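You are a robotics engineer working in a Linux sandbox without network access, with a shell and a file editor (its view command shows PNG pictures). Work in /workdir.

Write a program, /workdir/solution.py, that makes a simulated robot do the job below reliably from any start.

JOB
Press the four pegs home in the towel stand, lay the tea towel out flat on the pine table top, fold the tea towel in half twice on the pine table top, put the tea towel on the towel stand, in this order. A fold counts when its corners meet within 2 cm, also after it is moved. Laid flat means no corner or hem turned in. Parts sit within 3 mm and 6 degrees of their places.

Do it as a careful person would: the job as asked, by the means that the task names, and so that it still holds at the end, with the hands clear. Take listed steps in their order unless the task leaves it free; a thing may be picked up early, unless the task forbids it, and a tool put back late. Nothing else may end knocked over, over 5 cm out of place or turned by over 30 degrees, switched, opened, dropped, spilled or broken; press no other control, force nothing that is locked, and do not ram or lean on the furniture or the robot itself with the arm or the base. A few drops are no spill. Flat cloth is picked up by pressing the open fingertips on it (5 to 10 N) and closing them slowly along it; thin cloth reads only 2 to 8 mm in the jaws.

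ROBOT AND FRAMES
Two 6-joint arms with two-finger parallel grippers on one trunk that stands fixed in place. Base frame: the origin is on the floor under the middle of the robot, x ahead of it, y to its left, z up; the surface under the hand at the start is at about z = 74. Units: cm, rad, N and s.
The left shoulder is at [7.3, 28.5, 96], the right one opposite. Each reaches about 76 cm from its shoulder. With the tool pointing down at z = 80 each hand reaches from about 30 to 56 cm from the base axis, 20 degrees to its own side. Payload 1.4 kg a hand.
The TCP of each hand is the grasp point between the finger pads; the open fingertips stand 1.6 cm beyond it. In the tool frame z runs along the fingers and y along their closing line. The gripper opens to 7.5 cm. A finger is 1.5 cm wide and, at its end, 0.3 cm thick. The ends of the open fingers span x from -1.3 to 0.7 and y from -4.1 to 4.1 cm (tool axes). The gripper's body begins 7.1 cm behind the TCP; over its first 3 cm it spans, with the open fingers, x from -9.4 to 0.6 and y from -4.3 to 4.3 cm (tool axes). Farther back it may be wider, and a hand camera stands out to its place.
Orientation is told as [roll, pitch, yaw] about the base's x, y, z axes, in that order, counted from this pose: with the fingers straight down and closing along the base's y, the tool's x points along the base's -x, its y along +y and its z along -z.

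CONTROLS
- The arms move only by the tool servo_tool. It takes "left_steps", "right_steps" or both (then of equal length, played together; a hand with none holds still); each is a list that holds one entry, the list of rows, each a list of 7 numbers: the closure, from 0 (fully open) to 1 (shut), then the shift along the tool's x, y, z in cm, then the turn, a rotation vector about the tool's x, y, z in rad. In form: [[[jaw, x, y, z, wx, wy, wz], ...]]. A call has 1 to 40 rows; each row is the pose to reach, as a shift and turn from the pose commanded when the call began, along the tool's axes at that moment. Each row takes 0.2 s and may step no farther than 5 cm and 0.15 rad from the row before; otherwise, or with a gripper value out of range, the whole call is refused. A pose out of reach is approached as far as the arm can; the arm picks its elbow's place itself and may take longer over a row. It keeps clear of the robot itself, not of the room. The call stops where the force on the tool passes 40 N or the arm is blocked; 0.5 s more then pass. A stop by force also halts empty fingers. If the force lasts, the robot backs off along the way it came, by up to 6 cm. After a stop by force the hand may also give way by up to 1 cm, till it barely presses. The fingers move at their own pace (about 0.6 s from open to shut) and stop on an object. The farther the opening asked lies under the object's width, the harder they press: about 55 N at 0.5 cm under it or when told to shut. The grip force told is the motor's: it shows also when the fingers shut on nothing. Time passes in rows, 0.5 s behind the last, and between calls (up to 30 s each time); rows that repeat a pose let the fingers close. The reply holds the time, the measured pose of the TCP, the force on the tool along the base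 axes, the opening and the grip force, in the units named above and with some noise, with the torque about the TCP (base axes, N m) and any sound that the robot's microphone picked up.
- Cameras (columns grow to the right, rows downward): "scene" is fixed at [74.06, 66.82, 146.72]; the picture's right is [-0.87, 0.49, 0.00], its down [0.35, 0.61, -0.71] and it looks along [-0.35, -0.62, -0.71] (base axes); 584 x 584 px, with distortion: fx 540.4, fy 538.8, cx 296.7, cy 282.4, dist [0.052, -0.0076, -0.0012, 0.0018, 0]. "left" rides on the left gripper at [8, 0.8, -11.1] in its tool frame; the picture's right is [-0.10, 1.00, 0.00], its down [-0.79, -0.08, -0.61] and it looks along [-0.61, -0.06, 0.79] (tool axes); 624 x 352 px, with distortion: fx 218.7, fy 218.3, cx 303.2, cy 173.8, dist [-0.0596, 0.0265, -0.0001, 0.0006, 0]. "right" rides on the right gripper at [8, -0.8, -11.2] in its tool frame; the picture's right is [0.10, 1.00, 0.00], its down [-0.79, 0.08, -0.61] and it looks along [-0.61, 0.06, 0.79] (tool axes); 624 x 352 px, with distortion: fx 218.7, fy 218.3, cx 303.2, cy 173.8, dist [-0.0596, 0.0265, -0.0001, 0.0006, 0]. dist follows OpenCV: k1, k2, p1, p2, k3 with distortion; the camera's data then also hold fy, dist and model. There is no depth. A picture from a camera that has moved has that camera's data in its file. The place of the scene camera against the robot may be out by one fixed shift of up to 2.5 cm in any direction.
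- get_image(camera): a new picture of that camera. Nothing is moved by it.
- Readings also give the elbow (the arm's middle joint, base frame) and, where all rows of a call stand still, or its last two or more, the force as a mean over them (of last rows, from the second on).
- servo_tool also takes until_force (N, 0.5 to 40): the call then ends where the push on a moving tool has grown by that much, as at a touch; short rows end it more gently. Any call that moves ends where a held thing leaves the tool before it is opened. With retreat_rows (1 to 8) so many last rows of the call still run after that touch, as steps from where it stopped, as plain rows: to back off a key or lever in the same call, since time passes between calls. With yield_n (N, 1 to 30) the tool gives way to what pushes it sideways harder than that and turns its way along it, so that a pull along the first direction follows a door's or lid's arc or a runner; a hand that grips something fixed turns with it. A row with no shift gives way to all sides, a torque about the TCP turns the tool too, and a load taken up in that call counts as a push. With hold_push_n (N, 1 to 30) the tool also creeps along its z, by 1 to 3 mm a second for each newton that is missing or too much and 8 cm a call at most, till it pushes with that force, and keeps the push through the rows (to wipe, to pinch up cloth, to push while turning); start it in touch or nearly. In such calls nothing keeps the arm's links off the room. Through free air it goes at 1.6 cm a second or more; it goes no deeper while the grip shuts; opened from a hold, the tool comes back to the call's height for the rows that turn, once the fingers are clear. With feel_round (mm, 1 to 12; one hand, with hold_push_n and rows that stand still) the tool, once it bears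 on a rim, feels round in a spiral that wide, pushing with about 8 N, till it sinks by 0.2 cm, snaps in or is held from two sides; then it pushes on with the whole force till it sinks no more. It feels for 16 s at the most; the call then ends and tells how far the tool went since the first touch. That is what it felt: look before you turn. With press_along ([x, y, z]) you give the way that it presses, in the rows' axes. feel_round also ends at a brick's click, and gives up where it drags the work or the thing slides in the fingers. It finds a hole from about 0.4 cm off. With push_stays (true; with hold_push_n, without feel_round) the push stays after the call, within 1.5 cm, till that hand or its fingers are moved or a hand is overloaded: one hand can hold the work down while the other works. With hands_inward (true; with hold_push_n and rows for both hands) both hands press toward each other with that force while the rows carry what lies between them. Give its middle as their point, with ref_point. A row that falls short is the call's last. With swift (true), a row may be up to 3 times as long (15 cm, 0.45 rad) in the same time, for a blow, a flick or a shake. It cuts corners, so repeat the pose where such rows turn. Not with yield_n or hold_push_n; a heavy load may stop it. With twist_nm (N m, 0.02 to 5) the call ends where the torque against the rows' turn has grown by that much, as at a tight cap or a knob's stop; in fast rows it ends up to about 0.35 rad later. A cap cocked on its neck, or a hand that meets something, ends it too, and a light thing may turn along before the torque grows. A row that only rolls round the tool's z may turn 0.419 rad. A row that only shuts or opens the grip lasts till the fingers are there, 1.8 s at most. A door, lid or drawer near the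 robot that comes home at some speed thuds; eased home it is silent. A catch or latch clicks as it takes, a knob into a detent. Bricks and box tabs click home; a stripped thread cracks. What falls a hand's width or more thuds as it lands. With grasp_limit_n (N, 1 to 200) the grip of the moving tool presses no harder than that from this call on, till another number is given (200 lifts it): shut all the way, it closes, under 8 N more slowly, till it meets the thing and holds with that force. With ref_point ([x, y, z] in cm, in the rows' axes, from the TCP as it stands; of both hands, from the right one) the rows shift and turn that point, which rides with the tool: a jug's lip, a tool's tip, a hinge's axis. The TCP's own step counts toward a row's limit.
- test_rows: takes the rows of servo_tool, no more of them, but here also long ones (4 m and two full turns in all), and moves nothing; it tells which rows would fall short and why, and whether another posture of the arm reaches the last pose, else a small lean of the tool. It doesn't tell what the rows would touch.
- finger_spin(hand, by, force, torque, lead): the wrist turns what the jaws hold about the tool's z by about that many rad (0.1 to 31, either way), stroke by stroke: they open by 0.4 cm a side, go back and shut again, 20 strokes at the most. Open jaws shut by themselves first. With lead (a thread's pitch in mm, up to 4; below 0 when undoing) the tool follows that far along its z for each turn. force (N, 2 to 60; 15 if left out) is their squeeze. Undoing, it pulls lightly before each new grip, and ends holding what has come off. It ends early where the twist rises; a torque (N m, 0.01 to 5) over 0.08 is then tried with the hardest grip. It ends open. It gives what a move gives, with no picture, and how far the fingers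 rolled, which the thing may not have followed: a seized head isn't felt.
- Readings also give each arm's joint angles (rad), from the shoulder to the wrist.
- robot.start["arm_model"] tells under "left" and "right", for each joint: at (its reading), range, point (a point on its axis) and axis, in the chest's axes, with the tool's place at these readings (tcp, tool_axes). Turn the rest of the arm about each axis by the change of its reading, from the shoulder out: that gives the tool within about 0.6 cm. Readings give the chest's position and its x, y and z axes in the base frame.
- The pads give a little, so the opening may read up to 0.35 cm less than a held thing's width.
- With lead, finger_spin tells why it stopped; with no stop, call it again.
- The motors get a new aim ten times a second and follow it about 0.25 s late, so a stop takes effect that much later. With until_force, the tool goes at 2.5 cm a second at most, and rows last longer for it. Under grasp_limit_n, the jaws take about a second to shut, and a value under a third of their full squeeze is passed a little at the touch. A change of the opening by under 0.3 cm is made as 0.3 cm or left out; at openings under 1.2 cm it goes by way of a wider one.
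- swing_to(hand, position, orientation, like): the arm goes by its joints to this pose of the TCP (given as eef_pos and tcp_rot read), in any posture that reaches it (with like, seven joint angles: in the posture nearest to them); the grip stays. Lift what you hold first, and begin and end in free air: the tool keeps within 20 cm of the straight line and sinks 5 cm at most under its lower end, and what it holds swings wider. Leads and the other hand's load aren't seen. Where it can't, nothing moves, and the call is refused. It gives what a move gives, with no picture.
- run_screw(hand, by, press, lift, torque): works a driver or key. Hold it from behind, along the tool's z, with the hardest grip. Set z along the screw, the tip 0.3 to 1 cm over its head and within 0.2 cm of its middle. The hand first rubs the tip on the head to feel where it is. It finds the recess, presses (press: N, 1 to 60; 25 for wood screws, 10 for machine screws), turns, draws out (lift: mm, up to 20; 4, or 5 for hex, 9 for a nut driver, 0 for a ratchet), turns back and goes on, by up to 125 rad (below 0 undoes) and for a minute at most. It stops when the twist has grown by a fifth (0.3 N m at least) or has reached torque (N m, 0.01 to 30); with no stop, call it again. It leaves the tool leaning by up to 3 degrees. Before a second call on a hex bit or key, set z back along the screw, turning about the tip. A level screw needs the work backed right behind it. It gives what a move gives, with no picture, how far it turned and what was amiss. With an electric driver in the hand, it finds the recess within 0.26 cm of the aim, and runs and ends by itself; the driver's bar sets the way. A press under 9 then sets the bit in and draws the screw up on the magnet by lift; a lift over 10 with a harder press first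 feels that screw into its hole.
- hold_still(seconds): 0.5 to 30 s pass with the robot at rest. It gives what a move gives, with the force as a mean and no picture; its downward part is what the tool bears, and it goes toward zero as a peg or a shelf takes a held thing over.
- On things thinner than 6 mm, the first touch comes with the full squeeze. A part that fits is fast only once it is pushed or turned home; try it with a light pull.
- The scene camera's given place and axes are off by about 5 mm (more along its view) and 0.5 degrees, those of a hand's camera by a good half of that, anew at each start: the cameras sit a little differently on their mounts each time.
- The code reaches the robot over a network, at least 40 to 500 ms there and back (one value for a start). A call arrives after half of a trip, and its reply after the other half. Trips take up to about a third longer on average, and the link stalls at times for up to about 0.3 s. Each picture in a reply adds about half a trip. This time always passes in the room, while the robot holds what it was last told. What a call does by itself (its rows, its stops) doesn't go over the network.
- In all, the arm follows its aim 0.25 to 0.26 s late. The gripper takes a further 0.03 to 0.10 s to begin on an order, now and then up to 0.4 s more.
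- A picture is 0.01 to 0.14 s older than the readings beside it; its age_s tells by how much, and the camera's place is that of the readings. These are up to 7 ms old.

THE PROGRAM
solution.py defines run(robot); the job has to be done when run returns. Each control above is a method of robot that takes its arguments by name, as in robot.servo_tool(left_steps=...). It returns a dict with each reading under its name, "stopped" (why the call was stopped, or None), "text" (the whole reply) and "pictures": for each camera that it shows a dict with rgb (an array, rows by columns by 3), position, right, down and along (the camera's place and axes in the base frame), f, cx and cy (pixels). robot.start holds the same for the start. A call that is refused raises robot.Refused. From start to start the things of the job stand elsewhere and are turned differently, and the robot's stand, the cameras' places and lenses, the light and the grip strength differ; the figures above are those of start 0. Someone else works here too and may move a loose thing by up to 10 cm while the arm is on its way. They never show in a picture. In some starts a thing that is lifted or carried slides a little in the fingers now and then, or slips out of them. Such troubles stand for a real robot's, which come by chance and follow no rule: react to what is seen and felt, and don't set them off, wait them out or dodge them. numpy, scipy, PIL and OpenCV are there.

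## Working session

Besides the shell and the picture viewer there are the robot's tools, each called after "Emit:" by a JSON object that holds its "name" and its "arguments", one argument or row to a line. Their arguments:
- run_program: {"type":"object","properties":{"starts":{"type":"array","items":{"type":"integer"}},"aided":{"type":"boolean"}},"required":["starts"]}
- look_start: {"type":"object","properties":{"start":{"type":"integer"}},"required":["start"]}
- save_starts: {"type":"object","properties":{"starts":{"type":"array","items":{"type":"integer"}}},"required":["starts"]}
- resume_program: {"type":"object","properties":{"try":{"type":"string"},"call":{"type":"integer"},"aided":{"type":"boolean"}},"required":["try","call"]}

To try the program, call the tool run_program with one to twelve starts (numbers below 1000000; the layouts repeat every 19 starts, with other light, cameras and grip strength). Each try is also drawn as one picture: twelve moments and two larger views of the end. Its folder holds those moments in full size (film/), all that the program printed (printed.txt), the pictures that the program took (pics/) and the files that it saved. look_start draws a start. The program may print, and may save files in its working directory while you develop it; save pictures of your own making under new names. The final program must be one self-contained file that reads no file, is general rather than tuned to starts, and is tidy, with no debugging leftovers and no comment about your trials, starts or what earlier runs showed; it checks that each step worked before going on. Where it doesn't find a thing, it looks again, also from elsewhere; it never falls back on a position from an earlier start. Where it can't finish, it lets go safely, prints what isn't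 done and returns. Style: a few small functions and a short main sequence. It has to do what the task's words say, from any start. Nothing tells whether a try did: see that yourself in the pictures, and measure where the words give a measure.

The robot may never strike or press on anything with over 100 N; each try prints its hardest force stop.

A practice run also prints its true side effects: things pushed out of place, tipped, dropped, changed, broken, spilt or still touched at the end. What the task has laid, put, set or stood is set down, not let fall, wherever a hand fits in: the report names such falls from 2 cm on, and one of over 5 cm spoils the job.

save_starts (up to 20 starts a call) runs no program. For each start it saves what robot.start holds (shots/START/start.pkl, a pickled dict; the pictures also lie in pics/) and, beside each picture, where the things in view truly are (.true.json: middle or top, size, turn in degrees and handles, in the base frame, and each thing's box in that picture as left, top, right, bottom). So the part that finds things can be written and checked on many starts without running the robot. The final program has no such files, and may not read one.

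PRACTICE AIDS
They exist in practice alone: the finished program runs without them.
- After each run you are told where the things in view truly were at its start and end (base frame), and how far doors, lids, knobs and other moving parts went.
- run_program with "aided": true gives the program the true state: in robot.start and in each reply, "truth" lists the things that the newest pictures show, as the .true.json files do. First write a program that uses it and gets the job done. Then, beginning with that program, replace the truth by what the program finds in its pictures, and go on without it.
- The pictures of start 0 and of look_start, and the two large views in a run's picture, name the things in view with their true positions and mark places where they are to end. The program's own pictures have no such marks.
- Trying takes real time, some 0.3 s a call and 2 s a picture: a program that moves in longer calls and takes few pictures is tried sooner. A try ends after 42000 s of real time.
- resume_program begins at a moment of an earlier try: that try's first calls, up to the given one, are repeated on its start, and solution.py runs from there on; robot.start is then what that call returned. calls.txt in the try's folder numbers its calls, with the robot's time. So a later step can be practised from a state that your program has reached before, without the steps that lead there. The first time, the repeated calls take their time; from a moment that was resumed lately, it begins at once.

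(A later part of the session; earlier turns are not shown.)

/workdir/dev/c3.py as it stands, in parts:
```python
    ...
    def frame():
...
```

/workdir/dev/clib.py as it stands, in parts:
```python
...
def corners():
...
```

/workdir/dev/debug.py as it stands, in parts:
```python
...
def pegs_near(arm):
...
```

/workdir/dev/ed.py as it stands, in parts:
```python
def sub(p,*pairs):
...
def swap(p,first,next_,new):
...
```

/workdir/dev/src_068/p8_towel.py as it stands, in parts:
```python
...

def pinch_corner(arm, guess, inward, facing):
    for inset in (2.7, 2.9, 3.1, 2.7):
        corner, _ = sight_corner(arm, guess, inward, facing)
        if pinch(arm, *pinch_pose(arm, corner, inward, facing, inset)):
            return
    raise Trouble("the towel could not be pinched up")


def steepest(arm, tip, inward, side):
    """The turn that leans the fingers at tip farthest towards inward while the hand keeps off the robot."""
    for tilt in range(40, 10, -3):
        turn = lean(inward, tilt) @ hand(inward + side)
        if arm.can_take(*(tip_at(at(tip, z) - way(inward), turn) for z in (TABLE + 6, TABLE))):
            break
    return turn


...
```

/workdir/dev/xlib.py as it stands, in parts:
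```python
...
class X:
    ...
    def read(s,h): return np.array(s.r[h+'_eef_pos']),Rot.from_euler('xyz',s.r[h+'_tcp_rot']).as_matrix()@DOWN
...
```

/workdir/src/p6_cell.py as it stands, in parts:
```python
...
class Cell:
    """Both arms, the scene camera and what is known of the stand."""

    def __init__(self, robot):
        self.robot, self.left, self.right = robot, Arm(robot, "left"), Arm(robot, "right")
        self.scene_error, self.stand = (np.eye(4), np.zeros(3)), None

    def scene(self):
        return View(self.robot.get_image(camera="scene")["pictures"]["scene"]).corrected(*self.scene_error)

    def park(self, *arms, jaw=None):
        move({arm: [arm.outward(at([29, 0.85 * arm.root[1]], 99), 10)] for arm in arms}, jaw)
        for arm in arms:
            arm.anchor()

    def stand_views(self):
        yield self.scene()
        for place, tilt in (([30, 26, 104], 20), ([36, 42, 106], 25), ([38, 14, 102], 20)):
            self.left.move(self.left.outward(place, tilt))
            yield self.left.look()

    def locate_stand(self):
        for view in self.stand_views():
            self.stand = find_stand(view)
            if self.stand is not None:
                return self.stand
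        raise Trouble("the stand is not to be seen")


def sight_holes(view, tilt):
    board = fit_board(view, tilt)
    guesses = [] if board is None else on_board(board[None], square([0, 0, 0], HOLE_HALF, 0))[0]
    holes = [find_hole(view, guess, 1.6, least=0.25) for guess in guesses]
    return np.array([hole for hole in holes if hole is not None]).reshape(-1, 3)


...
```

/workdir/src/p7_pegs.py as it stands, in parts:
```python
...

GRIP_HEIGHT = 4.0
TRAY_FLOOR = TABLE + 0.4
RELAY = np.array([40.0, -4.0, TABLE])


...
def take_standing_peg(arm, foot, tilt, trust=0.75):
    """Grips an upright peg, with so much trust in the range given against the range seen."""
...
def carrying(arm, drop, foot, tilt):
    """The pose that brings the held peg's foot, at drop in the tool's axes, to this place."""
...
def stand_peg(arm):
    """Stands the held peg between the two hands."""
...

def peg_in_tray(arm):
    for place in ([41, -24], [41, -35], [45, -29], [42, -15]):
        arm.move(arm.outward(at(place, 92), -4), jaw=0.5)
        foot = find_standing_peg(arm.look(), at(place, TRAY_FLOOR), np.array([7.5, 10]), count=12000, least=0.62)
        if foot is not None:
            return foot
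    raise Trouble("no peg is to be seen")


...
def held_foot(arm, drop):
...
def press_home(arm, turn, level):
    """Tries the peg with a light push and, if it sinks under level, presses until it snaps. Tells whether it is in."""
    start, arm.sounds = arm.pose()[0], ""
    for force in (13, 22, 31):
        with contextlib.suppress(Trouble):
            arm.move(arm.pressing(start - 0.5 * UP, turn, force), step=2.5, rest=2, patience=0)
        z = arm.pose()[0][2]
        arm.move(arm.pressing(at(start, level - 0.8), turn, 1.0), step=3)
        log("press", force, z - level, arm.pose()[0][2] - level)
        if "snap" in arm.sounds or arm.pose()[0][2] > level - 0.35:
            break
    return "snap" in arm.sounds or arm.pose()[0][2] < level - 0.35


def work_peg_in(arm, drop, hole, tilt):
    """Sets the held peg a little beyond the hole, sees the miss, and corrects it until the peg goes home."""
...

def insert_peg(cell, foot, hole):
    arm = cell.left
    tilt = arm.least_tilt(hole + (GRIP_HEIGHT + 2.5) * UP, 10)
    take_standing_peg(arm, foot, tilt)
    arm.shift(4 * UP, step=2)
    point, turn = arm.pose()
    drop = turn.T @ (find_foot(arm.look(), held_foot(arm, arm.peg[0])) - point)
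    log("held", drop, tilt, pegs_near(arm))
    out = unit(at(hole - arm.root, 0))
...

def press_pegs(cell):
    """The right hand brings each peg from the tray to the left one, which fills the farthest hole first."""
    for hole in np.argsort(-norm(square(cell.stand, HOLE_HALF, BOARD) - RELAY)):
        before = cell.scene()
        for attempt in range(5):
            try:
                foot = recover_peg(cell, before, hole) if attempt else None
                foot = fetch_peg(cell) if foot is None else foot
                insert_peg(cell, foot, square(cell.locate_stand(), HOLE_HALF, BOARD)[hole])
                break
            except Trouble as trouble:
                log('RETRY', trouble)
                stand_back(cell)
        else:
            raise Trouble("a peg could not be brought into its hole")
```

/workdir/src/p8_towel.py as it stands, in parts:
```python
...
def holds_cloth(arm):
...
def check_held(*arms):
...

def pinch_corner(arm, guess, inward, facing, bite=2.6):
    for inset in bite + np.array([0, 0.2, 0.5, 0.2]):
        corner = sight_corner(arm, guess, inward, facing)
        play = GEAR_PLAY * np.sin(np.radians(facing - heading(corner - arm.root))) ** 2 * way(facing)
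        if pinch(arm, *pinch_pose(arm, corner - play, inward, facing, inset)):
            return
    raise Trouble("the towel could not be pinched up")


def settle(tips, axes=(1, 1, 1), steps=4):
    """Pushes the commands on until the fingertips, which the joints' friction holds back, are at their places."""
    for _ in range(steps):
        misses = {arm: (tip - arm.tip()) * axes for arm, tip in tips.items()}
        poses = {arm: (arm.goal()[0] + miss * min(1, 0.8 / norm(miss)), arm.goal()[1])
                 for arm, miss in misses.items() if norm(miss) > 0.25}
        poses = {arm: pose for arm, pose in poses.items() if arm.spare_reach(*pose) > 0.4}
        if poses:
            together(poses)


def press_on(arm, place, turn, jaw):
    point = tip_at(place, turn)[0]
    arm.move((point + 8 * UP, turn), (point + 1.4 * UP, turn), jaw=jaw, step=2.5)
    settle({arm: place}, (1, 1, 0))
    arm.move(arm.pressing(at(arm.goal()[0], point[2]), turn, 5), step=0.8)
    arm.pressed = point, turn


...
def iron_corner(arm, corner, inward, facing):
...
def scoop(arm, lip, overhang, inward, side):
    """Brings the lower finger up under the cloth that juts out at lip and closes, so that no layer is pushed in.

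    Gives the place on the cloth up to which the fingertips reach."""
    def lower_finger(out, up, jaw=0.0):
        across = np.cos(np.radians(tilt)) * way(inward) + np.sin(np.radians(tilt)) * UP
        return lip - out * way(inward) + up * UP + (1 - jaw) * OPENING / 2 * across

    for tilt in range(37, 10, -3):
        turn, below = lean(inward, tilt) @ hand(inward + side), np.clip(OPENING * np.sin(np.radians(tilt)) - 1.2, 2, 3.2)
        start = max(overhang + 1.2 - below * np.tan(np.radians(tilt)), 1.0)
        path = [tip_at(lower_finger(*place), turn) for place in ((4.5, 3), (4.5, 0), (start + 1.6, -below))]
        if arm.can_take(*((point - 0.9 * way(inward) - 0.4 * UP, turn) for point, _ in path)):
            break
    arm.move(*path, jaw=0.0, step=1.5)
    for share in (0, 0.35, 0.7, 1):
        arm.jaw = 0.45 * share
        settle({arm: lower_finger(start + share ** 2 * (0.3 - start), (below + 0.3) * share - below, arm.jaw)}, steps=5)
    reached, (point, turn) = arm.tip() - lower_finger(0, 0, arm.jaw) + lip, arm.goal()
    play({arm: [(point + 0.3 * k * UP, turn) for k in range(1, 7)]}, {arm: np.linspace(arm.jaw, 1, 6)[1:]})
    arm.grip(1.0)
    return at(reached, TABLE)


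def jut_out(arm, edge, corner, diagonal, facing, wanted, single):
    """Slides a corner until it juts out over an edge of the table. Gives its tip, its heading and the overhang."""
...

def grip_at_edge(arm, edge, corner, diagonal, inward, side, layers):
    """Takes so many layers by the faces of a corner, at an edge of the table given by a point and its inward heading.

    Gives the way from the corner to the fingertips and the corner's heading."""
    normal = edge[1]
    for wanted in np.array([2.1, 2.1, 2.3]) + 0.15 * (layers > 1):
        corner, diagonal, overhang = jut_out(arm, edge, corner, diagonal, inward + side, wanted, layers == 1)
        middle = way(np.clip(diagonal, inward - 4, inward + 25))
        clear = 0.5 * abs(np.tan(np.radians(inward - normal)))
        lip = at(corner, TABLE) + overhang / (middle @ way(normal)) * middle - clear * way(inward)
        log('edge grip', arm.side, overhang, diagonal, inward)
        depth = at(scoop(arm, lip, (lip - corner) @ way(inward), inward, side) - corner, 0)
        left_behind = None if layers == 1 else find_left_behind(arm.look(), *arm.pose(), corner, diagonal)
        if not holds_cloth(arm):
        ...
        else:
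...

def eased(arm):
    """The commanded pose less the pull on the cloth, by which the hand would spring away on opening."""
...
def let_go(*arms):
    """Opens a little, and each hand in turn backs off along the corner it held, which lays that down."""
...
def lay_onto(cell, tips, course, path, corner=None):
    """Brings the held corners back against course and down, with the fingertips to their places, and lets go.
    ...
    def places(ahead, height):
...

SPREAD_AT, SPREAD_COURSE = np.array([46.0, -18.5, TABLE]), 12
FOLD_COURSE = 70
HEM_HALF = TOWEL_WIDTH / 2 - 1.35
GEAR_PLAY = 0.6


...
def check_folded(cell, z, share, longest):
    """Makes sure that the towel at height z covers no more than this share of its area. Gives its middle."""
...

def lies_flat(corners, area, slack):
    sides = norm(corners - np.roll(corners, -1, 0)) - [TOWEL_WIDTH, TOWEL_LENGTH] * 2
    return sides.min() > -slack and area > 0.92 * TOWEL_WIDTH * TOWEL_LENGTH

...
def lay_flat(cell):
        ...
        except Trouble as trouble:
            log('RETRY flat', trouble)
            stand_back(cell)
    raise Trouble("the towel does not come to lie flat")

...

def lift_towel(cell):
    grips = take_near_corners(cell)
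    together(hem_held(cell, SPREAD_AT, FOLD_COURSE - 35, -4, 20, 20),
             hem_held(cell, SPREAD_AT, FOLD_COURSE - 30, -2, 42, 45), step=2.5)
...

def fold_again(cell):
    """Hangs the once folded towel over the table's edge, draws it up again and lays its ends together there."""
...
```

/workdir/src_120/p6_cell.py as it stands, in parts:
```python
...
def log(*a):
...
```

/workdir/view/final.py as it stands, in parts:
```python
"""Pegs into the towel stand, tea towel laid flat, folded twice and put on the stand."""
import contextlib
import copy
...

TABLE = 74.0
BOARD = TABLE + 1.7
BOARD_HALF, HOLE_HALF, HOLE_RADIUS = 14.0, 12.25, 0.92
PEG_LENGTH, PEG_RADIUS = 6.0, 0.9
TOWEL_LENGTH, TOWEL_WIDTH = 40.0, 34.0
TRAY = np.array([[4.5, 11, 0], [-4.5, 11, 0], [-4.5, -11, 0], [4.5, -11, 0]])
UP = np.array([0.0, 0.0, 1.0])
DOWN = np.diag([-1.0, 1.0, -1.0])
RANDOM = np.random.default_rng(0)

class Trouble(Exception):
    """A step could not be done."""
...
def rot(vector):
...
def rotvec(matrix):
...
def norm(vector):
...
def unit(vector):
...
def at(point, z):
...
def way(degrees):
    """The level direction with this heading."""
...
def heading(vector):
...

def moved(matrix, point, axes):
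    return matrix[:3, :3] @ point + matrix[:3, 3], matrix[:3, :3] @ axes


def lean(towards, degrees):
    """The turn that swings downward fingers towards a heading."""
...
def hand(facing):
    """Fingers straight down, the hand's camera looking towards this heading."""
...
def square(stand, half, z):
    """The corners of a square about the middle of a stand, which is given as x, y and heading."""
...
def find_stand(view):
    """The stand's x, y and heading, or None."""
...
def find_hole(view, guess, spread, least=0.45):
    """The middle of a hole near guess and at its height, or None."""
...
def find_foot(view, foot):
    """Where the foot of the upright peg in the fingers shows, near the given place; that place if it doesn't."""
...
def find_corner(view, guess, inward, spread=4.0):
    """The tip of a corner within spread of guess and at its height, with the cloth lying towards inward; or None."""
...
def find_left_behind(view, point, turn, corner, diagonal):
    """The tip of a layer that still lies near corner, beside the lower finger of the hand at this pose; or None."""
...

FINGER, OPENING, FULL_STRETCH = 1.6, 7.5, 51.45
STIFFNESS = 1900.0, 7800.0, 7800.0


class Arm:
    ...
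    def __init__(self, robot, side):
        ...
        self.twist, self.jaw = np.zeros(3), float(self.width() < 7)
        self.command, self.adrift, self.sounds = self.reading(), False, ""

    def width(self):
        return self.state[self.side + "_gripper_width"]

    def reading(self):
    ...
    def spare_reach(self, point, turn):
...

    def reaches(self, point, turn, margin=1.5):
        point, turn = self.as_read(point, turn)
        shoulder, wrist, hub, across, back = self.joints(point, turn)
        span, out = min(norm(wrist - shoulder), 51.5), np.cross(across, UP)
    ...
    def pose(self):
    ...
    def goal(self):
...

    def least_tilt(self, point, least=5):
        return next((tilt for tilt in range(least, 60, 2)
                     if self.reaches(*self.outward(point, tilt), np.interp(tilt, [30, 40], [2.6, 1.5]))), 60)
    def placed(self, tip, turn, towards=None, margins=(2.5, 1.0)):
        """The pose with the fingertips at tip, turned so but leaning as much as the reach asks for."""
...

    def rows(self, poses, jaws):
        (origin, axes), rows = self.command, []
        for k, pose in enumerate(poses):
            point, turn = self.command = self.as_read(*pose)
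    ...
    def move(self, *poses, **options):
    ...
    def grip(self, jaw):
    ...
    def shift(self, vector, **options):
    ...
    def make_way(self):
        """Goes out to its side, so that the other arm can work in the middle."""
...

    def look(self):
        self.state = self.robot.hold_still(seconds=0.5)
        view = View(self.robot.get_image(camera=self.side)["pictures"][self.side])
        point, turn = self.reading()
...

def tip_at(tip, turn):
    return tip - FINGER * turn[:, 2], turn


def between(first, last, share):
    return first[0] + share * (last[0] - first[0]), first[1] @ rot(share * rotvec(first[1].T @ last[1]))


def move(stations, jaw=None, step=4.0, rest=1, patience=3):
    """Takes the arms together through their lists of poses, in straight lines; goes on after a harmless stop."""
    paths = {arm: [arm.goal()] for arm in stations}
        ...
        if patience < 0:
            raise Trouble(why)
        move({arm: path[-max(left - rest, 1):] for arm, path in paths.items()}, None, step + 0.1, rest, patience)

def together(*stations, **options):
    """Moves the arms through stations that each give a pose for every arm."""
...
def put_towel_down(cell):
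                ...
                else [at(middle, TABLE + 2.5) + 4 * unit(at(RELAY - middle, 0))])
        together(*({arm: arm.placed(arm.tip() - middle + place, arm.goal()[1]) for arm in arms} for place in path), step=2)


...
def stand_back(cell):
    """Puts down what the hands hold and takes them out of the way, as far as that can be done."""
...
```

```bash
cd /workdir; python3 - <<'EOF'
exec(open('dev/ed.py').read())
sub('src/p1_base.py',('''"""Pegs into the towel stand, tea towel laid flat, folded twice and put on the stand."""
''','''"""Presses the pegs into the towel stand, lays the tea towel out flat, folds it twice and puts it on the stand.

Lengths are in cm, in the base frame. Headings, leans and tilts are in degrees, rotation vectors in rad.
"""
'''),('''TABLE = 74.0
BOARD = TABLE + 1.7
''','''TABLE, TRAY_FLOOR, BOARD = 74.0, 74.4, 75.7  # heights; BOARD is the top of the stand's square board
'''),('''DOWN = np.diag([-1.0, 1.0, -1.0])
''','''DOWN = np.diag([-1.0, 1.0, -1.0])  # the tool's axes with the fingers straight down
'''),('''def moved(matrix, point, axes):
''','''def moved(matrix, point, axes):
    """The pose after the motion that a 4 x 4 matrix gives."""
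'''))
open('src/p1_base.py','a').write('''

def tip_at(tip, turn):
    """The pose with the fingertips at tip."""
    return tip - FINGER * turn[:, 2], turn


def between(first, last, share):
    return first[0] + share * (last[0] - first[0]), first[1] @ rot(share * rotvec(first[1].T @ last[1]))
''')
sub('src/p1_base.py',('UP = np.array([0.0','''FINGER, OPENING = 1.6, 7.5  # from the TCP to the fingertips, and between the open fingers
UP = np.array([0.0'''))
swap('src/p5_arm.py','def tip_at','def move(stations','')
sub('src/p5_arm.py',('''FINGER, OPENING, FULL_STRETCH = 1.6, 7.5, 51.45
STIFFNESS = 1900.0, 7800.0, 7800.0
''','''FULL_STRETCH = 51.45  # from shoulder to wrist
STIFFNESS = 1900.0, 7800.0, 7800.0  # of wrist, elbow and shoulder, in N cm per rad
GEAR_PLAY = 0.6  # sideways, at the fingertips
'''),('''        self.command, self.adrift, self.sounds = self.reading(), False, ""
''','''        self.command, self.adrift, self.sounds = self.reading(), False, ""
        self.view = None  # the hand camera's last picture
        self.peg = None  # the held peg's foot in the tool's axes, and the tool's axes that stand it upright
        self.pressed = None  # the pose in which the fingertips press on the cloth
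'''),('''    def reaches(self, point, turn, margin=1.5):
''','''    def reaches(self, point, turn, margin=1.5):
        """Whether the pose leaves this margin of reach and keeps the wrist's joints within their ranges."""
'''),('''    def least_tilt(self, point, least=5):
''','''    def least_tilt(self, point, least):
'''),('''    def rows(self, poses, jaws):
''','''    def rows(self, poses, jaws):
        """The servo rows for these poses, the last of which becomes the commanded one."""
'''),('''    def look(self):
''','''    def look(self):
        """A picture from the hand at rest, with the gripper hidden in it."""
'''),('''            raise Trouble(why)
''','''            raise Trouble(f"a move was cut short ({why})")
'''))
open('src/p5_arm.py','a').write('''

def settle(tips, axes=(1, 1, 1), steps=4):
    """Pushes the commands on until the fingertips, which the joints' friction holds back, are at their places."""
    for _ in range(steps):
        misses = {arm: (tip - arm.tip()) * axes for arm, tip in tips.items()}
        poses = {arm: (arm.goal()[0] + miss * min(1, 0.8 / norm(miss)), arm.goal()[1])
                 for arm, miss in misses.items() if norm(miss) > 0.25}
        poses = {arm: pose for arm, pose in poses.items() if arm.spare_reach(*pose) > 0.4}
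        if poses:
            together(poses)
''')
swap('src/p8_towel.py','def settle','def press_on','')
sub('src/p6_cell.py',('''    """Both arms, the scene camera and what is known of the stand."""''','''    """Both arms, the scene camera and what has been seen of the workplace."""'''),
('''        self.scene_error, self.stand = (np.eye(4), np.zeros(3)), None
''','''        self.scene_error = np.eye(4), np.zeros(3)
        self.stand = None  # its x, y and heading
        self.spot = None  # the place on the table's near edge where the towel's corners are gripped
        self.side_edge = None  # a point of the table's right edge, and the heading from there into the table
        self.open_corner = None  # where the folded towel's corners meet, and the heading from there into the cloth
'''),('''def sight_holes(view, tilt):
''','''def sight_holes(view, tilt):
    """The middles of the stand's holes as a view shows them."""
'''))
sub('src/p7_pegs.py',('''GRIP_HEIGHT = 4.0
TRAY_FLOOR = TABLE + 0.4
RELAY = np.array([40.0, -4.0, TABLE])
''','''GRIP_HEIGHT = 4.0  # over a peg's foot
RELAY = np.array([40.0, -4.0, TABLE])  # a place that both hands reach
'''),('''        z = arm.pose()[0][2]
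''',''),('''force, z - level, arm.pose()''','''force, arm.pose()'''),
('''def peg_in_tray(arm):
''','''def peg_in_tray(arm):
    """Looks down from one place after the other until it sees a peg. Gives its foot."""
'''),("""                log('RETRY', trouble)
""","""                log('RETRY', trouble)
                print(f"Trying a peg again: {trouble}.")
"""))
swap('src/p7_pegs.py','def insert_peg','def press_pegs','''def release_peg(arm, hole, tilt, above):
    """Lets go of a peg in its hole. If it hasn't snapped home, takes it anew and presses again."""
    for regrips_left in (2, 1, 0):
        arm.grip(0.5)
        arm.move((arm.goal()[0] + 3 * UP - unit(at(hole - arm.root, 0)), above[1]), above, step=2)
        if "snap" in arm.sounds:
            return
        if regrips_left:
            log('REGRIP')
            take_standing_peg(arm, hole - 0.6 * UP, tilt)
            press_home(arm, arm.goal()[1], arm.pose()[0][2] + 0.5)
    print("A peg is pressed into its hole but was not heard to snap home.")


def insert_peg(arm, foot, hole):
    """Takes the peg that stands at foot and presses it home; stands it down again if it doesn't go in."""
    tilt = arm.least_tilt(hole + (GRIP_HEIGHT + 2.5) * UP, 10)
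    take_standing_peg(arm, foot, tilt)
    arm.shift(4 * UP, step=2)
    point, turn = arm.pose()
    drop = turn.T @ (find_foot(arm.look(), held_foot(arm, arm.peg[0])) - point)
    log("held", drop, tilt, pegs_near(arm))
    short = hole - (tilt - 10) / 12 * unit(at(hole - arm.root, 0))
    above = carrying(arm, drop, short + 5.5 * UP, tilt)
    arm.move(carrying(arm, drop, short + 2.5 * UP + 5 * unit(at(RELAY - hole, 0)), tilt), above, step=2.5)
    hole = find_hole(arm.look(), hole, 2.5)
    if hole is not None:
        arm.move(carrying(arm, drop, hole + 2.5 * UP, tilt))
        hole = find_hole(arm.look(), hole, 1.2)
    if hole is None or not work_peg_in(arm, drop, hole, tilt):
        arm.move((at(arm.goal()[0], above[0][2]), arm.goal()[1]), carrying(arm, drop, RELAY + 7 * UP, tilt))
        stand_peg(arm)
        raise Trouble("the peg did not go into its hole")
    release_peg(arm, hole, tilt, above)
    log('DONE', pegs_near(arm))


''')
sub('src/p7_pegs.py',('''                insert_peg(cell, foot, square(cell.locate_stand(), HOLE_HALF, BOARD)[hole])
''','''                insert_peg(cell.left, foot, square(cell.locate_stand(), HOLE_HALF, BOARD)[hole])
                cell.park(cell.left)
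'''))
P='src/p8_towel.py'
sub(P,('''def pinch_corner(arm, guess, inward, facing, bite=2.6):
    for inset in bite + np.array([0, 0.2, 0.5, 0.2]):
''','''def pinch_corner(arm, guess, inward, facing):
    for inset in (2.6, 2.8, 3.1, 2.8):
'''),('''        turn, below = lean(inward, tilt) @ hand(inward + side), np.clip(OPENING * np.sin(np.radians(tilt)) - 1.2, 2, 3.2)
''','''        turn = lean(inward, tilt) @ hand(inward + side)
        below = np.clip(OPENING * np.sin(np.radians(tilt)) - 1.2, 2, 3.2)
'''),('''def press_on(arm, place, turn, jaw):
''','''def press_on(arm, place, turn, jaw):
    """Sets the fingertips on the cloth, firmly enough to draw it along."""
'''),('''SPREAD_AT, SPREAD_COURSE = np.array([46.0, -18.5, TABLE]), 12
FOLD_COURSE = 70
HEM_HALF = TOWEL_WIDTH / 2 - 1.35
GEAR_PLAY = 0.6
''','''SPREAD_AT = np.array([46.0, -18.5, TABLE])  # the middle of the near hem when the towel is laid out
SPREAD_COURSE, FOLD_COURSE = 12, 70  # the headings of its length when it is laid out and when it is folded
HEM_HALF = TOWEL_WIDTH / 2 - 1.35  # from the middle of a hem to the fingertips that hold its corner
'''),("""            log('RETRY flat', trouble)
""","""            log('RETRY flat', trouble)
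            print(f"Laying the towel out again: {trouble}.")
"""),("""                raise
            stand_back(cell)
""","""                raise
            print(f"Beginning the fold again: {trouble}.")
            stand_back(cell)
"""),('''def lift_towel(cell):
''','''def lift_towel(cell):
    """Hangs the towel from its near corners. Gives how each hand holds its corner."""
'''),('''def lies_flat(corners, area, slack):
''','''def lies_flat(corners, area, slack):
    """Whether the towel shows its whole area, with no side shorter than it should be by more than slack."""
'''))
swap(P,'def grip_at_edge','def eased','''def back_out(arm, inward):
    """Opens the empty fingers and takes them back from the table's edge and up."""
    arm.shift(-1.2 * UP, jaw=0.45)
    point, turn = arm.goal()
    arm.move(*((point - 3.5 * way(inward) + height * UP, turn) for height in (1, 8)), step=1.5)


def lay_back(arm, tip):
    """Lays the held layers down with the fingertips over tip."""
    tip = at(tip, TABLE + 1.8)
    arm.move(tip_at(tip + UP, arm.goal()[1]), step=1.5)
    settle({arm: tip}, steps=5)
    let_go(arm)


def grip_at_edge(arm, edge, corner, diagonal, inward, side, layers):
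    """Takes so many layers by the faces of a corner, at an edge of the table given by a point and its inward heading.

    Gives the way from the corner to the fingertips and the corner's heading."""
    normal, facing = edge[1], inward + side
    for wanted in np.array([2.1, 2.1, 2.3]) + 0.15 * (layers > 1):
        corner, diagonal, overhang = jut_out(arm, edge, corner, diagonal, facing, wanted, layers == 1)
        middle = way(np.clip(diagonal, inward - 4, inward + 25))
        clear = 0.5 * abs(np.tan(np.radians(inward - normal)))
        lip = at(corner, TABLE) + overhang / (middle @ way(normal)) * middle - clear * way(inward)
        log('edge grip', arm.side, overhang, diagonal, inward)
        depth = at(scoop(arm, lip, (lip - corner) @ way(inward), inward, side) - corner, 0)
        left_behind = None if layers == 1 else find_left_behind(arm.look(), *arm.pose(), corner, diagonal)
        if not holds_cloth(arm):
            log('RETRY scoop', arm.width())
            back_out(arm, inward)
        elif left_behind is not None:
            log('RETRY left behind', left_behind - corner)
            corner = left_behind
            lay_back(arm, corner + depth + 0.7 * way(inward))
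            iron_corner(arm, corner, diagonal, facing)
        else:
            return depth, diagonal
    raise Trouble("the towel's layers could not all be gripped")


''')
swap(P,'def fold_again',None,'''def ends_held(cell, span, aim, ahead, height, skew=0):
    """The poses in which the hands hold an end of the once folded towel, the right one so far ahead of aim."""
    left, right, course = cell.left, cell.right, SECOND_COURSE
    tip = aim + ahead * way(course) + height * UP
    return {right: right.placed(tip, lean(course + 90, 25) @ hand(course + 100), margins=[1.5]),
            left: left.placed(tip + span * way(course + 90) - skew * way(course),
                              lean(course - 90, 30) @ hand(course + 75))}


def trail_over_edge(cell, span):
    """Hangs the once folded towel over the table's edge and draws its lower half up on the table.

    Gives that half's open corner and the heading of its length."""
    spot, course, across = cell.spot, SECOND_COURSE, way(SECOND_COURSE + 90)
    aim, pull = spot + across, 29.5
    for _ in range(5):
        held = partial(ends_held, cell, span, aim)
        together(held(3, 12), held(1, 24), held(-7.5, 34), step=2.5, rest=3)
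        together(held(-7.5, 25), held(0.5, 24), held(9.5, 20, 0.5), held(17.5, 13, 0.8), held(pull - 4, 7, 0.8),
                 held(pull, 5, 0.8), held(pull - 5, 10), held(pull - 11, 13.5), held(pull - 17, 12.5), step=2)
        check_held(cell.left, cell.right)
        corner = find_corner(cell.right.look(), spot, course + 45, 11)
        end = find_corner(cell.left.look(), spot + 0.8 * UP + (TOWEL_LENGTH / 2 - 1) * across, course - 45, 11)
        if corner is not None:
            miss = spot + [1, 0.5, 0] - corner
            if end is not None and miss[0] < 1.7 and abs(miss[1]) < 3:
                return corner, heading(end - corner) - 90
            aim, pull = aim + 0.8 * miss[1] * across, pull + max(miss[0], 0)
    raise Trouble("the towel's lower half does not come to lie on the table")


def fold_again(cell):
    """Takes one end of the once folded towel by its open corner and its crease, and lays it on the other end."""
    left, right, (corner, diagonal) = cell.left, cell.right, cell.open_corner
    depth, _ = grip_at_edge(right, (cell.spot, 0), corner, diagonal, 0, 90, 2)
    turn = right.goal()[1]
    crease = at(right.tip() - depth, TABLE + 0.6) + (TOWEL_LENGTH / 2 - 0.6) * way(diagonal + 45)
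    right.move(tip_at(at(right.tip(), TABLE + 2.2), lean(90, 14) @ turn))
    pinch_corner(left, crease, diagonal - 80, diagonal + 10)
    span = (left.tip() - right.tip()) @ way(diagonal + 45)
    corner, course = trail_over_edge(cell, span + 0.9)
    tip = corner + depth + 0.9 * way(0) - 0.5 * way(course + 90)
    lay_onto(cell, {left: (tip + span * way(course + 90), lean(course - 35, 25) @ hand(course + 55)),
                    right: (tip, turn)}, course, ((4.3, 10.5), (2, 7.3), (0.9, 4)), corner)
    iron_corner(left, corner, course + 45, course - 45)
    left.make_way()
    check_folded(cell, TABLE + 0.6, 0.32, TOWEL_LENGTH / 2 + 5)
    cell.open_corner = corner, course + 45


def trail(arm, middle, course, places, **options):
    """Takes the held corners through places: how far ahead of middle, how high over the board, how much leaning."""
    arm.move(*(arm.placed(at(middle, BOARD + height) + ahead * way(course), lean(course, forward) @ hand(course - 90))
               for ahead, height, forward in places), **options)


def put_on_stand(cell):
    """The left hand takes all four corners, hangs the towel over the stand and lays it down towards itself."""
    arm, (corner, diagonal), stand = cell.left, cell.open_corner, cell.locate_stand()
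    inward = min(diagonal, 15)
    grip_at_edge(arm, (cell.spot, 0), corner, diagonal, inward, -90, 4)
    trail(arm, arm.tip(), inward, ((2, 3, 35), (6, 10, 20), (12, 30, 20)), step=2.5)
    seen = find_stand(cell.scene())
    log('stand again', stand, seen)
    stand = stand if seen is None or norm((seen - stand)[:2]) > 12 else seen
    course = np.clip(stand[2], *heading(at(stand, 0) - 8 * way(0) - arm.root) + np.array([-8, 45]))
    middle = at(stand, BOARD) - 1.3 * way(course + 90)
    trail(arm, middle, course, ((14, 33, 30), (15, 27, 30)), step=2.5, rest=4)
    check_held(arm)
    trail(arm, middle, course, ((14, 24, 30), (9, 21, 25), (3, 15, 20), (-3, 8, 25), (-6.5, 3.5, 35), (-8, 1.2, 40)),
          step=2)
    let_go(arm)
    iron_corner(arm, middle - 11 * way(course), course, course - 90)
    arm.make_way()
    if norm((check_folded(cell, BOARD + 0.6, 0.34, TOWEL_LENGTH / 2 + 5) - stand)[:2]) > 6.5:
        raise Trouble("the towel does not lie in the middle of the stand")
''')
sub(P,('''SPREAD_COURSE, FOLD_COURSE = 12, 70  # the headings of its length when it is laid out and when it is folded
''','''SPREAD_COURSE, FOLD_COURSE, SECOND_COURSE = 12, 70, -14  # the headings along which it is laid out and folded
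'''))
sub('src/p9_main.py',('''        together(*({arm: arm.placed(arm.tip() - middle + place, arm.goal()[1]) for arm in arms} for place in path), step=2)
''','''        move({arm: [arm.placed(arm.tip() - middle + place, arm.goal()[1]) for place in path] for arm in arms}, step=2)
'''))
EOF
python3 dev/final.py; dev/c.sh; grep -n "insert_peg" dev/*.py | head
```

```text
big find_miss 30
big shake_out 26
1499 lines ['log(']
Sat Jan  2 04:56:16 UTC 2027
dev/pr.py:4:_insert = insert_peg; DONE = set(); RNG = np.random.default_rng(int(time.time()))
dev/pr.py:5:def insert_peg(cell, foot, hole):
dev/pr3.py:3:_insert = insert_peg; FIRST = [1]
dev/pr3.py:4:def insert_peg(cell, foot, hole):
```

Emit:
{"name": "run_program", "arguments": {
  "starts": [168,169,170,171,172,173,174,175,176,177,178,179],
  "aided": true
}}

```text
start 168: the program ran to its end; ended at 893 s after 632 calls; force stops 0; side effects: none; picture: runs/121_start168/film.png
truly, at the start (base frame, cm): towel stand middle [49.5, 39.2, 74.8], turned -81.0 degrees; pine peg middle [36.6, -23.7, 77.4], turned -91.0 degrees; pine peg middle [36.5, -28.9, 77.4], turned -91.0 degrees; pine peg middle [36.4, -34.1, 77.4], turned -91.0 degrees; pine peg middle [36.3, -39.3, 77.4], turned -91.0 degrees; tea towel middle [58.4, -30.1, 75.2], its own corners [[44.1, -16.2, 74.1], [46.0, -40.5, 74.1], [71.2, -42.8, 74.1], [70.9, -19.5, 74.1]], 48% lying open; pine table top top [69.5, 40.0, 74.0], turned -90.0 degrees; towel stand top [49.5, 39.2, 75.7], turned -81.0 degrees; peg tray middle [36.4, -31.5, 74.6], turned -91.0 degrees
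truly, at the end (base frame, cm): towel stand middle [49.5, 39.1, 74.8], turned -81.0 degrees; pine peg middle [59.7, 53.0, 77.5], turned 7.0 degrees; pine peg middle [35.6, 49.3, 77.5], turned 20.0 degrees; pine peg middle [63.4, 28.9, 77.5], turned 9.0 degrees; pine peg middle [39.3, 25.2, 77.5], turned 8.0 degrees; tea towel middle [51.1, 39.9, 76.4], its own corners [[39.2, 36.6, 76.1], [39.1, 35.6, 75.9], [39.3, 35.8, 76.1], [40.0, 38.6, 76.2]], 26% lying open; pine table top top [69.5, 40.0, 74.0], turned -90.0 degrees; towel stand top [49.5, 39.1, 75.7], turned -81.0 degrees; peg tray middle [36.4, -31.6, 74.6], turned -91.0 degrees
real s 1576

start 169: the program ran to its end; ended at 831 s after 601 calls; force stops 0; side effects: none; picture: runs/121_start169/film.png
truly, at the start (base frame, cm): towel stand middle [49.2, 34.2, 74.8], turned -74.0 degrees; pine peg middle [37.0, -23.4, 77.4], turned -89.0 degrees; pine peg middle [37.1, -28.6, 77.4], turned -89.0 degrees; pine peg middle [37.1, -33.8, 77.4], turned -89.0 degrees; pine peg middle [37.2, -39.0, 77.4], turned -89.0 degrees; tea towel middle [58.4, -30.1, 75.2], its own corners [[44.1, -16.2, 74.1], [46.0, -40.5, 74.1], [71.2, -42.8, 74.1], [70.9, -19.5, 74.1]], 48% lying open; pine table top top [69.5, 40.0, 74.0], turned -90.0 degrees; towel stand top [49.2, 34.2, 75.7], turned -74.0 degrees; peg tray middle [37.1, -31.2, 74.6], turned -89.0 degrees
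truly, at the end (base frame, cm): towel stand middle [48.8, 34.3, 74.8], turned -75.0 degrees; pine peg middle [33.8, 42.9, 77.5], turned 5.0 degrees; pine peg middle [57.4, 49.2, 77.5], turned 7.0 degrees; pine peg middle [63.8, 25.7, 77.5], turned -2.0 degrees; pine peg middle [40.2, 19.4, 77.5], turned -7.0 degrees; tea towel middle [49.3, 34.5, 76.3], its own corners [[38.3, 29.3, 76.2], [38.3, 29.2, 75.8], [37.7, 29.8, 75.8], [38.4, 29.6, 76.1]], 27% lying open; pine table top top [69.5, 40.0, 74.0], turned -90.0 degrees; towel stand top [48.8, 34.3, 75.7], turned -75.0 degrees; peg tray middle [37.1, -31.2, 74.6], turned -89.0 degrees
real s 1467

start 170: the program ran to its end; ended at 787 s after 608 calls; force stops 0; side effects: none; picture: runs/121_start170/film.png
truly, at the start (base frame, cm): towel stand middle [51.1, 36.0, 74.8], turned -68.0 degrees; pine peg middle [37.5, -20.9, 77.4], turned -89.0 degrees; pine peg middle [37.6, -26.1, 77.4], turned -89.0 degrees; pine peg middle [37.7, -31.3, 77.4], turned -89.0 degrees; pine peg middle [37.8, -36.5, 77.4], turned -89.0 degrees; tea towel middle [58.4, -30.1, 75.2], its own corners [[44.1, -16.2, 74.1], [46.0, -40.5, 74.1], [71.2, -42.8, 74.1], [70.9, -19.5, 74.1]], 48% lying open; pine table top top [69.5, 40.0, 74.0], turned -90.0 degrees; towel stand top [51.1, 36.0, 75.7], turned -68.0 degrees; peg tray middle [37.7, -28.7, 74.6], turned -89.0 degrees
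truly, at the end (base frame, cm): towel stand middle [51.1, 36.0, 74.8], turned -67.0 degrees; pine peg middle [57.7, 51.9, 77.5], turned 7.0 degrees; pine peg middle [35.2, 42.5, 77.5], turned 9.0 degrees; pine peg middle [67.1, 29.3, 77.5], turned -2.0 degrees; pine peg middle [44.5, 20.0, 77.5], turned -1.0 degrees; tea towel middle [52.0, 36.8, 76.5], its own corners [[42.1, 30.4, 76.4], [41.7, 29.9, 75.9], [41.4, 30.5, 76.1], [42.0, 31.2, 76.2]], 26% lying open; pine table top top [69.5, 40.0, 74.0], turned -90.0 degrees; towel stand top [51.1, 36.0, 75.7], turned -67.0 degrees; peg tray middle [37.7, -28.8, 74.6], turned -89.0 degrees
real s 1421

start 171: the program ran to its end; ended at 843 s after 618 calls; force stops 0; side effects: none; picture: runs/121_start171/film.png
truly, at the start (base frame, cm): towel stand middle [47.8, 27.0, 74.8], turned -93.0 degrees; pine peg middle [35.9, -19.9, 77.4], turned -88.0 degrees; pine peg middle [36.2, -25.0, 77.4], turned -88.0 degrees; pine peg middle [36.4, -30.2, 77.4], turned -88.0 degrees; pine peg middle [36.6, -35.4, 77.4], turned -88.0 degrees; tea towel middle [58.4, -30.1, 75.2], its own corners [[44.1, -16.2, 74.1], [46.0, -40.5, 74.1], [71.2, -42.8, 74.1], [70.9, -19.5, 74.1]], 48% lying open; pine table top top [69.5, 40.0, 74.0], turned -90.0 degrees; towel stand top [47.8, 27.0, 75.7], turned -93.0 degrees; peg tray middle [36.3, -27.6, 74.6], turned -88.0 degrees
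truly, at the end (base frame, cm): towel stand middle [47.8, 27.1, 74.8], turned -94.0 degrees; pine peg middle [36.4, 40.0, 77.5], turned -2.0 degrees; pine peg middle [60.8, 38.5, 77.5], turned -7.0 degrees; pine peg middle [59.3, 14.1, 77.5], turned -19.0 degrees; pine peg middle [34.8, 15.7, 77.5], turned -18.0 degrees; tea towel middle [48.6, 26.5, 76.2], its own corners [[36.6, 26.8, 76.3], [36.3, 26.3, 75.8], [36.2, 26.7, 75.9], [36.5, 27.1, 76.1]], 27% lying open; pine table top top [69.5, 40.0, 74.0], turned -90.0 degrees; towel stand top [47.8, 27.1, 75.7], turned -94.0 degrees; peg tray middle [36.3, -27.7, 74.6], turned -88.0 degrees
real s 1505

start 172: the program ran to its end; ended at 1045 s after 656 calls; force stops 0; side effects: none; picture: runs/121_start172/film.png
truly, at the start (base frame, cm): towel stand middle [51.6, 34.0, 74.8], turned -111.0 degrees; pine peg middle [37.6, -23.8, 77.4], turned -94.0 degrees; pine peg middle [37.2, -29.0, 77.4], turned -94.0 degrees; pine peg middle [36.9, -34.2, 77.4], turned -94.0 degrees; pine peg middle [36.5, -39.4, 77.4], turned -94.0 degrees; tea towel middle [58.4, -30.1, 75.2], its own corners [[44.1, -16.2, 74.1], [46.0, -40.5, 74.1], [71.2, -42.8, 74.1], [70.9, -19.5, 74.1]], 48% lying open; pine table top top [69.5, 40.0, 74.0], turned -90.0 degrees; towel stand top [51.6, 34.0, 75.7], turned -111.0 degrees; peg tray middle [37.1, -31.6, 74.6], turned -94.0 degrees
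truly, at the end (base frame, cm): towel stand middle [51.3, 34.0, 74.8], turned -111.0 degrees; pine peg middle [67.1, 41.1, 77.5], turned -10.0 degrees; pine peg middle [44.3, 49.7, 77.5], turned 10.0 degrees; pine peg middle [35.6, 26.9, 77.5], turned -9.0 degrees; pine peg middle [58.4, 18.2, 77.5], turned -3.0 degrees; tea towel middle [51.4, 33.8, 76.4], its own corners [[39.2, 32.4, 76.7], [40.8, 32.5, 75.8], [39.3, 33.4, 75.9], [39.5, 33.0, 76.5]], 26% lying open; pine table top top [69.5, 40.0, 74.0], turned -90.0 degrees; towel stand top [51.3, 34.0, 75.7], turned -111.0 degrees; peg tray middle [37.0, -31.6, 74.6], turned -94.0 degrees
real s 1786

start 173: the program ran to its end; ended at 886 s after 618 calls; force stops 0; side effects: none; picture: runs/121_start173/film.png
truly, at the start (base frame, cm): towel stand middle [49.7, 41.4, 74.8], turned -82.0 degrees; pine peg middle [37.3, -19.6, 77.4], turned -95.0 degrees; pine peg middle [36.9, -24.8, 77.4], turned -95.0 degrees; pine peg middle [36.5, -30.0, 77.4], turned -95.0 degrees; pine peg middle [36.0, -35.2, 77.4], turned -95.0 degrees; tea towel middle [58.4, -30.1, 75.2], its own corners [[44.1, -16.2, 74.1], [46.0, -40.5, 74.1], [71.2, -42.8, 74.1], [70.9, -19.5, 74.1]], 48% lying open; pine table top top [69.5, 40.0, 74.0], turned -90.0 degrees; towel stand top [49.7, 41.4, 75.7], turned -82.0 degrees; peg tray middle [36.7, -27.4, 74.6], turned -95.0 degrees
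truly, at the end (base frame, cm): towel stand middle [49.6, 41.4, 74.8], turned -82.0 degrees; pine peg middle [35.9, 51.9, 77.5], turned 5.0 degrees; pine peg middle [63.3, 31.0, 77.5], turned -19.0 degrees; pine peg middle [60.1, 55.1, 77.5], turned 11.0 degrees; pine peg middle [39.1, 27.7, 77.5], turned -6.0 degrees; tea towel middle [50.2, 41.6, 76.6], its own corners [[39.2, 37.4, 76.3], [39.0, 38.2, 75.8], [38.8, 38.3, 76.0], [39.0, 37.7, 76.2]], 26% lying open; pine table top top [69.5, 40.0, 74.0], turned -90.0 degrees; towel stand top [49.6, 41.4, 75.7], turned -82.0 degrees; peg tray middle [36.7, -27.4, 74.6], turned -94.0 degrees
real s 1542

start 174: the program ran to its end; ended at 778 s after 603 calls; force stops 0; side effects: none; picture: runs/121_start174/film.png
truly, at the start (base frame, cm): towel stand middle [51.1, 34.1, 74.8], turned -65.0 degrees; pine peg middle [35.9, -23.4, 77.4], turned -89.0 degrees; pine peg middle [36.0, -28.6, 77.4], turned -89.0 degrees; pine peg middle [36.1, -33.8, 77.4], turned -89.0 degrees; pine peg middle [36.2, -39.0, 77.4], turned -89.0 degrees; tea towel middle [58.4, -30.1, 75.2], its own corners [[44.1, -16.2, 74.1], [46.0, -40.5, 74.1], [71.2, -42.8, 74.1], [70.9, -19.5, 74.1]], 48% lying open; pine table top top [69.5, 40.0, 74.0], turned -90.0 degrees; towel stand top [51.1, 34.1, 75.7], turned -65.0 degrees; peg tray middle [36.0, -31.2, 74.6], turned -89.0 degrees
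truly, at the end (base frame, cm): towel stand middle [51.0, 34.1, 74.8], turned -65.0 degrees; pine peg middle [56.9, 50.3, 77.5], turned 4.0 degrees; pine peg middle [34.8, 40.0, 77.5], turned 10.0 degrees; pine peg middle [67.2, 28.2, 77.5], turned 3.0 degrees; pine peg middle [45.1, 17.9, 77.5], turned -7.0 degrees; tea towel middle [52.5, 34.4, 76.2], its own corners [[42.7, 27.7, 76.3], [41.9, 28.1, 75.8], [41.5, 27.8, 76.0], [42.6, 27.8, 76.2]], 28% lying open; pine table top top [69.5, 40.0, 74.0], turned -90.0 degrees; towel stand top [51.0, 34.1, 75.7], turned -65.0 degrees; peg tray middle [36.0, -31.2, 74.6], turned -89.0 degrees
real s 1417

start 175: the program ran to its end; ended at 944 s after 586 calls; force stops 0; side effects: none; picture: runs/121_start175/film.png
truly, at the start (base frame, cm): towel stand middle [52.1, 24.2, 74.8], turned -116.0 degrees; pine peg middle [36.4, -20.9, 77.4], turned -86.0 degrees; pine peg middle [36.8, -26.1, 77.4], turned -86.0 degrees; pine peg middle [37.2, -31.3, 77.4], turned -86.0 degrees; pine peg middle [37.5, -36.5, 77.4], turned -86.0 degrees; tea towel middle [58.4, -30.1, 75.2], its own corners [[44.1, -16.2, 74.1], [46.0, -40.5, 74.1], [71.2, -42.8, 74.1], [70.9, -19.5, 74.1]], 48% lying open; pine table top top [69.5, 40.0, 74.0], turned -90.0 degrees; towel stand top [52.1, 24.2, 75.7], turned -116.0 degrees; peg tray middle [37.0, -28.7, 74.6], turned -86.0 degrees
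truly, at the end (base frame, cm): towel stand middle [51.8, 24.2, 74.8], turned -116.0 degrees; pine peg middle [68.1, 29.9, 77.5], turned -18.0 degrees; pine peg middle [46.1, 40.5, 77.5], turned 2.0 degrees; pine peg middle [57.5, 7.9, 77.5], turned -14.0 degrees; tea towel middle [51.4, 23.6, 76.1], its own corners [[39.1, 25.4, 76.4], [38.8, 25.0, 76.0], [39.1, 25.7, 76.0], [40.2, 26.6, 76.2]], 28% lying open; pine table top top [69.5, 40.0, 74.0], turned -90.0 degrees; towel stand top [51.8, 24.2, 75.7], turned -116.0 degrees; peg tray middle [37.0, -28.7, 74.6], turned -86.0 degrees
real s 1633

start 176: the program ran to its end; ended at 822 s after 613 calls; force stops 0; side effects: none; picture: runs/121_start176/film.png
truly, at the start (base frame, cm): towel stand middle [49.5, 34.2, 74.8], turned -69.0 degrees; pine peg middle [38.3, -23.5, 77.4], turned -93.0 degrees; pine peg middle [38.0, -28.7, 77.4], turned -93.0 degrees; pine peg middle [37.7, -33.9, 77.4], turned -93.0 degrees; pine peg middle [37.4, -39.1, 77.4], turned -93.0 degrees; tea towel middle [58.4, -30.1, 75.2], its own corners [[44.1, -16.2, 74.1], [46.0, -40.5, 74.1], [71.2, -42.8, 74.1], [70.9, -19.5, 74.1]], 48% lying open; pine table top top [69.5, 40.0, 74.0], turned -90.0 degrees; towel stand top [49.5, 34.2, 75.7], turned -69.0 degrees; peg tray middle [37.8, -31.3, 74.6], turned -93.0 degrees
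truly, at the end (base frame, cm): towel stand middle [49.4, 34.2, 74.8], turned -69.0 degrees; pine peg middle [33.6, 41.3, 77.5], turned 5.0 degrees; pine peg middle [56.5, 49.9, 77.5], turned 6.0 degrees; pine peg middle [65.1, 27.1, 77.5], turned -9.0 degrees; pine peg middle [42.2, 18.5, 77.5], turned -5.0 degrees; tea towel middle [51.1, 35.0, 76.3], its own corners [[40.4, 29.6, 76.5], [39.8, 29.4, 75.8], [39.7, 29.3, 76.0], [40.4, 30.5, 76.6]], 27% lying open; pine table top top [69.5, 40.0, 74.0], turned -90.0 degrees; towel stand top [49.4, 34.2, 75.7], turned -69.0 degrees; peg tray middle [37.8, -31.3, 74.6], turned -93.0 degrees
real s 1497

start 177: the program ran to its end; ended at 794 s after 618 calls; force stops 0; side effects: none; picture: runs/121_start177/film.png
truly, at the start (base frame, cm): towel stand middle [50.0, 33.9, 74.8], turned -97.0 degrees; pine peg middle [35.8, -19.5, 77.4], turned -89.0 degrees; pine peg middle [35.9, -24.7, 77.4], turned -89.0 degrees; pine peg middle [36.0, -29.9, 77.4], turned -89.0 degrees; pine peg middle [36.0, -35.1, 77.4], turned -89.0 degrees; tea towel middle [58.4, -30.1, 75.2], its own corners [[44.1, -16.2, 74.1], [46.0, -40.5, 74.1], [71.2, -42.8, 74.1], [70.9, -19.5, 74.1]], 48% lying open; pine table top top [69.5, 40.0, 74.0], turned -90.0 degrees; towel stand top [50.0, 33.9, 75.7], turned -97.0 degrees; peg tray middle [35.9, -27.3, 74.6], turned -89.0 degrees
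truly, at the end (base frame, cm): towel stand middle [49.5, 33.8, 74.8], turned -97.0 degrees; pine peg middle [60.1, 20.2, 77.5], turned -31.0 degrees; pine peg middle [63.2, 44.4, 77.5], turned -3.0 degrees; pine peg middle [38.9, 47.4, 77.6], turned 19.0 degrees; pine peg middle [35.9, 23.2, 77.5], turned -9.0 degrees; tea towel middle [51.4, 32.7, 76.4], its own corners [[39.5, 32.1, 76.4], [39.5, 32.1, 75.8], [38.7, 32.4, 75.9], [39.2, 32.1, 76.1]], 28% lying open; pine table top top [69.5, 40.0, 74.0], turned -90.0 degrees; towel stand top [49.5, 33.8, 75.7], turned -97.0 degrees; peg tray middle [35.9, -27.3, 74.6], turned -89.0 degrees
real s 1397

start 178: the program ran to its end; ended at 812 s after 623 calls; force stops 0; side effects: none; picture: runs/121_start178/film.png
truly, at the start (base frame, cm): towel stand middle [48.9, 41.0, 74.8], turned -74.0 degrees; pine peg middle [37.4, -23.5, 77.4], turned -94.0 degrees; pine peg middle [37.1, -28.7, 77.4], turned -94.0 degrees; pine peg middle [36.8, -33.9, 77.4], turned -94.0 degrees; pine peg middle [36.5, -39.1, 77.4], turned -94.0 degrees; tea towel middle [58.4, -30.1, 75.2], its own corners [[44.1, -16.2, 74.1], [46.0, -40.5, 74.1], [71.2, -42.8, 74.1], [70.9, -19.5, 74.1]], 48% lying open; pine table top top [69.5, 40.0, 74.0], turned -90.0 degrees; towel stand top [48.9, 41.0, 75.7], turned -74.0 degrees; peg tray middle [37.0, -31.3, 74.6], turned -94.0 degrees
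truly, at the end (base frame, cm): towel stand middle [48.5, 41.0, 74.8], turned -74.0 degrees; pine peg middle [56.9, 56.0, 77.5], turned 5.0 degrees; pine peg middle [33.4, 49.4, 77.5], turned 16.0 degrees; pine peg middle [63.6, 32.5, 77.5], turned 2.0 degrees; pine peg middle [40.0, 25.9, 77.5], turned 2.0 degrees; tea towel middle [49.5, 40.6, 76.6], its own corners [[38.8, 36.8, 76.3], [38.6, 36.3, 75.8], [38.2, 37.3, 76.0], [38.9, 36.7, 76.1]], 24% lying open; pine table top top [69.5, 40.0, 74.0], turned -90.0 degrees; towel stand top [48.5, 41.0, 75.7], turned -74.0 degrees; peg tray middle [36.9, -31.3, 74.6], turned -94.0 degrees
real s 1464

start 179: the program ran to its end; ended at 796 s after 624 calls; force stops 0; side effects: none; picture: runs/121_start179/film.png
truly, at the start (base frame, cm): towel stand middle [50.2, 30.3, 74.8], turned -72.0 degrees; pine peg middle [37.4, -20.1, 77.4], turned -91.0 degrees; pine peg middle [37.3, -25.3, 77.4], turned -91.0 degrees; pine peg middle [37.3, -30.5, 77.4], turned -91.0 degrees; pine peg middle [37.2, -35.7, 77.4], turned -91.0 degrees; tea towel middle [58.4, -30.1, 75.2], its own corners [[44.1, -16.2, 74.1], [46.0, -40.5, 74.1], [71.2, -42.8, 74.1], [70.9, -19.5, 74.1]], 48% lying open; pine table top top [69.5, 40.0, 74.0], turned -90.0 degrees; towel stand top [50.2, 30.3, 75.7], turned -72.0 degrees; peg tray middle [37.3, -27.9, 74.6], turned -91.0 degrees
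truly, at the end (base frame, cm): towel stand middle [49.8, 30.3, 74.8], turned -72.0 degrees; pine peg middle [34.5, 38.3, 77.5], turned -8.0 degrees; pine peg middle [57.8, 45.6, 77.5], turned -2.0 degrees; pine peg middle [65.2, 22.3, 77.5], turned -15.0 degrees; pine peg middle [41.8, 15.0, 77.5], turned -13.0 degrees; tea towel middle [50.6, 30.7, 76.4], its own corners [[39.9, 25.7, 76.5], [39.4, 25.3, 75.8], [39.3, 25.7, 76.0], [39.6, 26.9, 76.1]], 26% lying open; pine table top top [69.5, 40.0, 74.0], turned -90.0 degrees; towel stand top [49.8, 30.3, 75.7], turned -72.0 degrees; peg tray middle [37.3, -27.9, 74.6], turned -91.0 degrees
real s 1443
```

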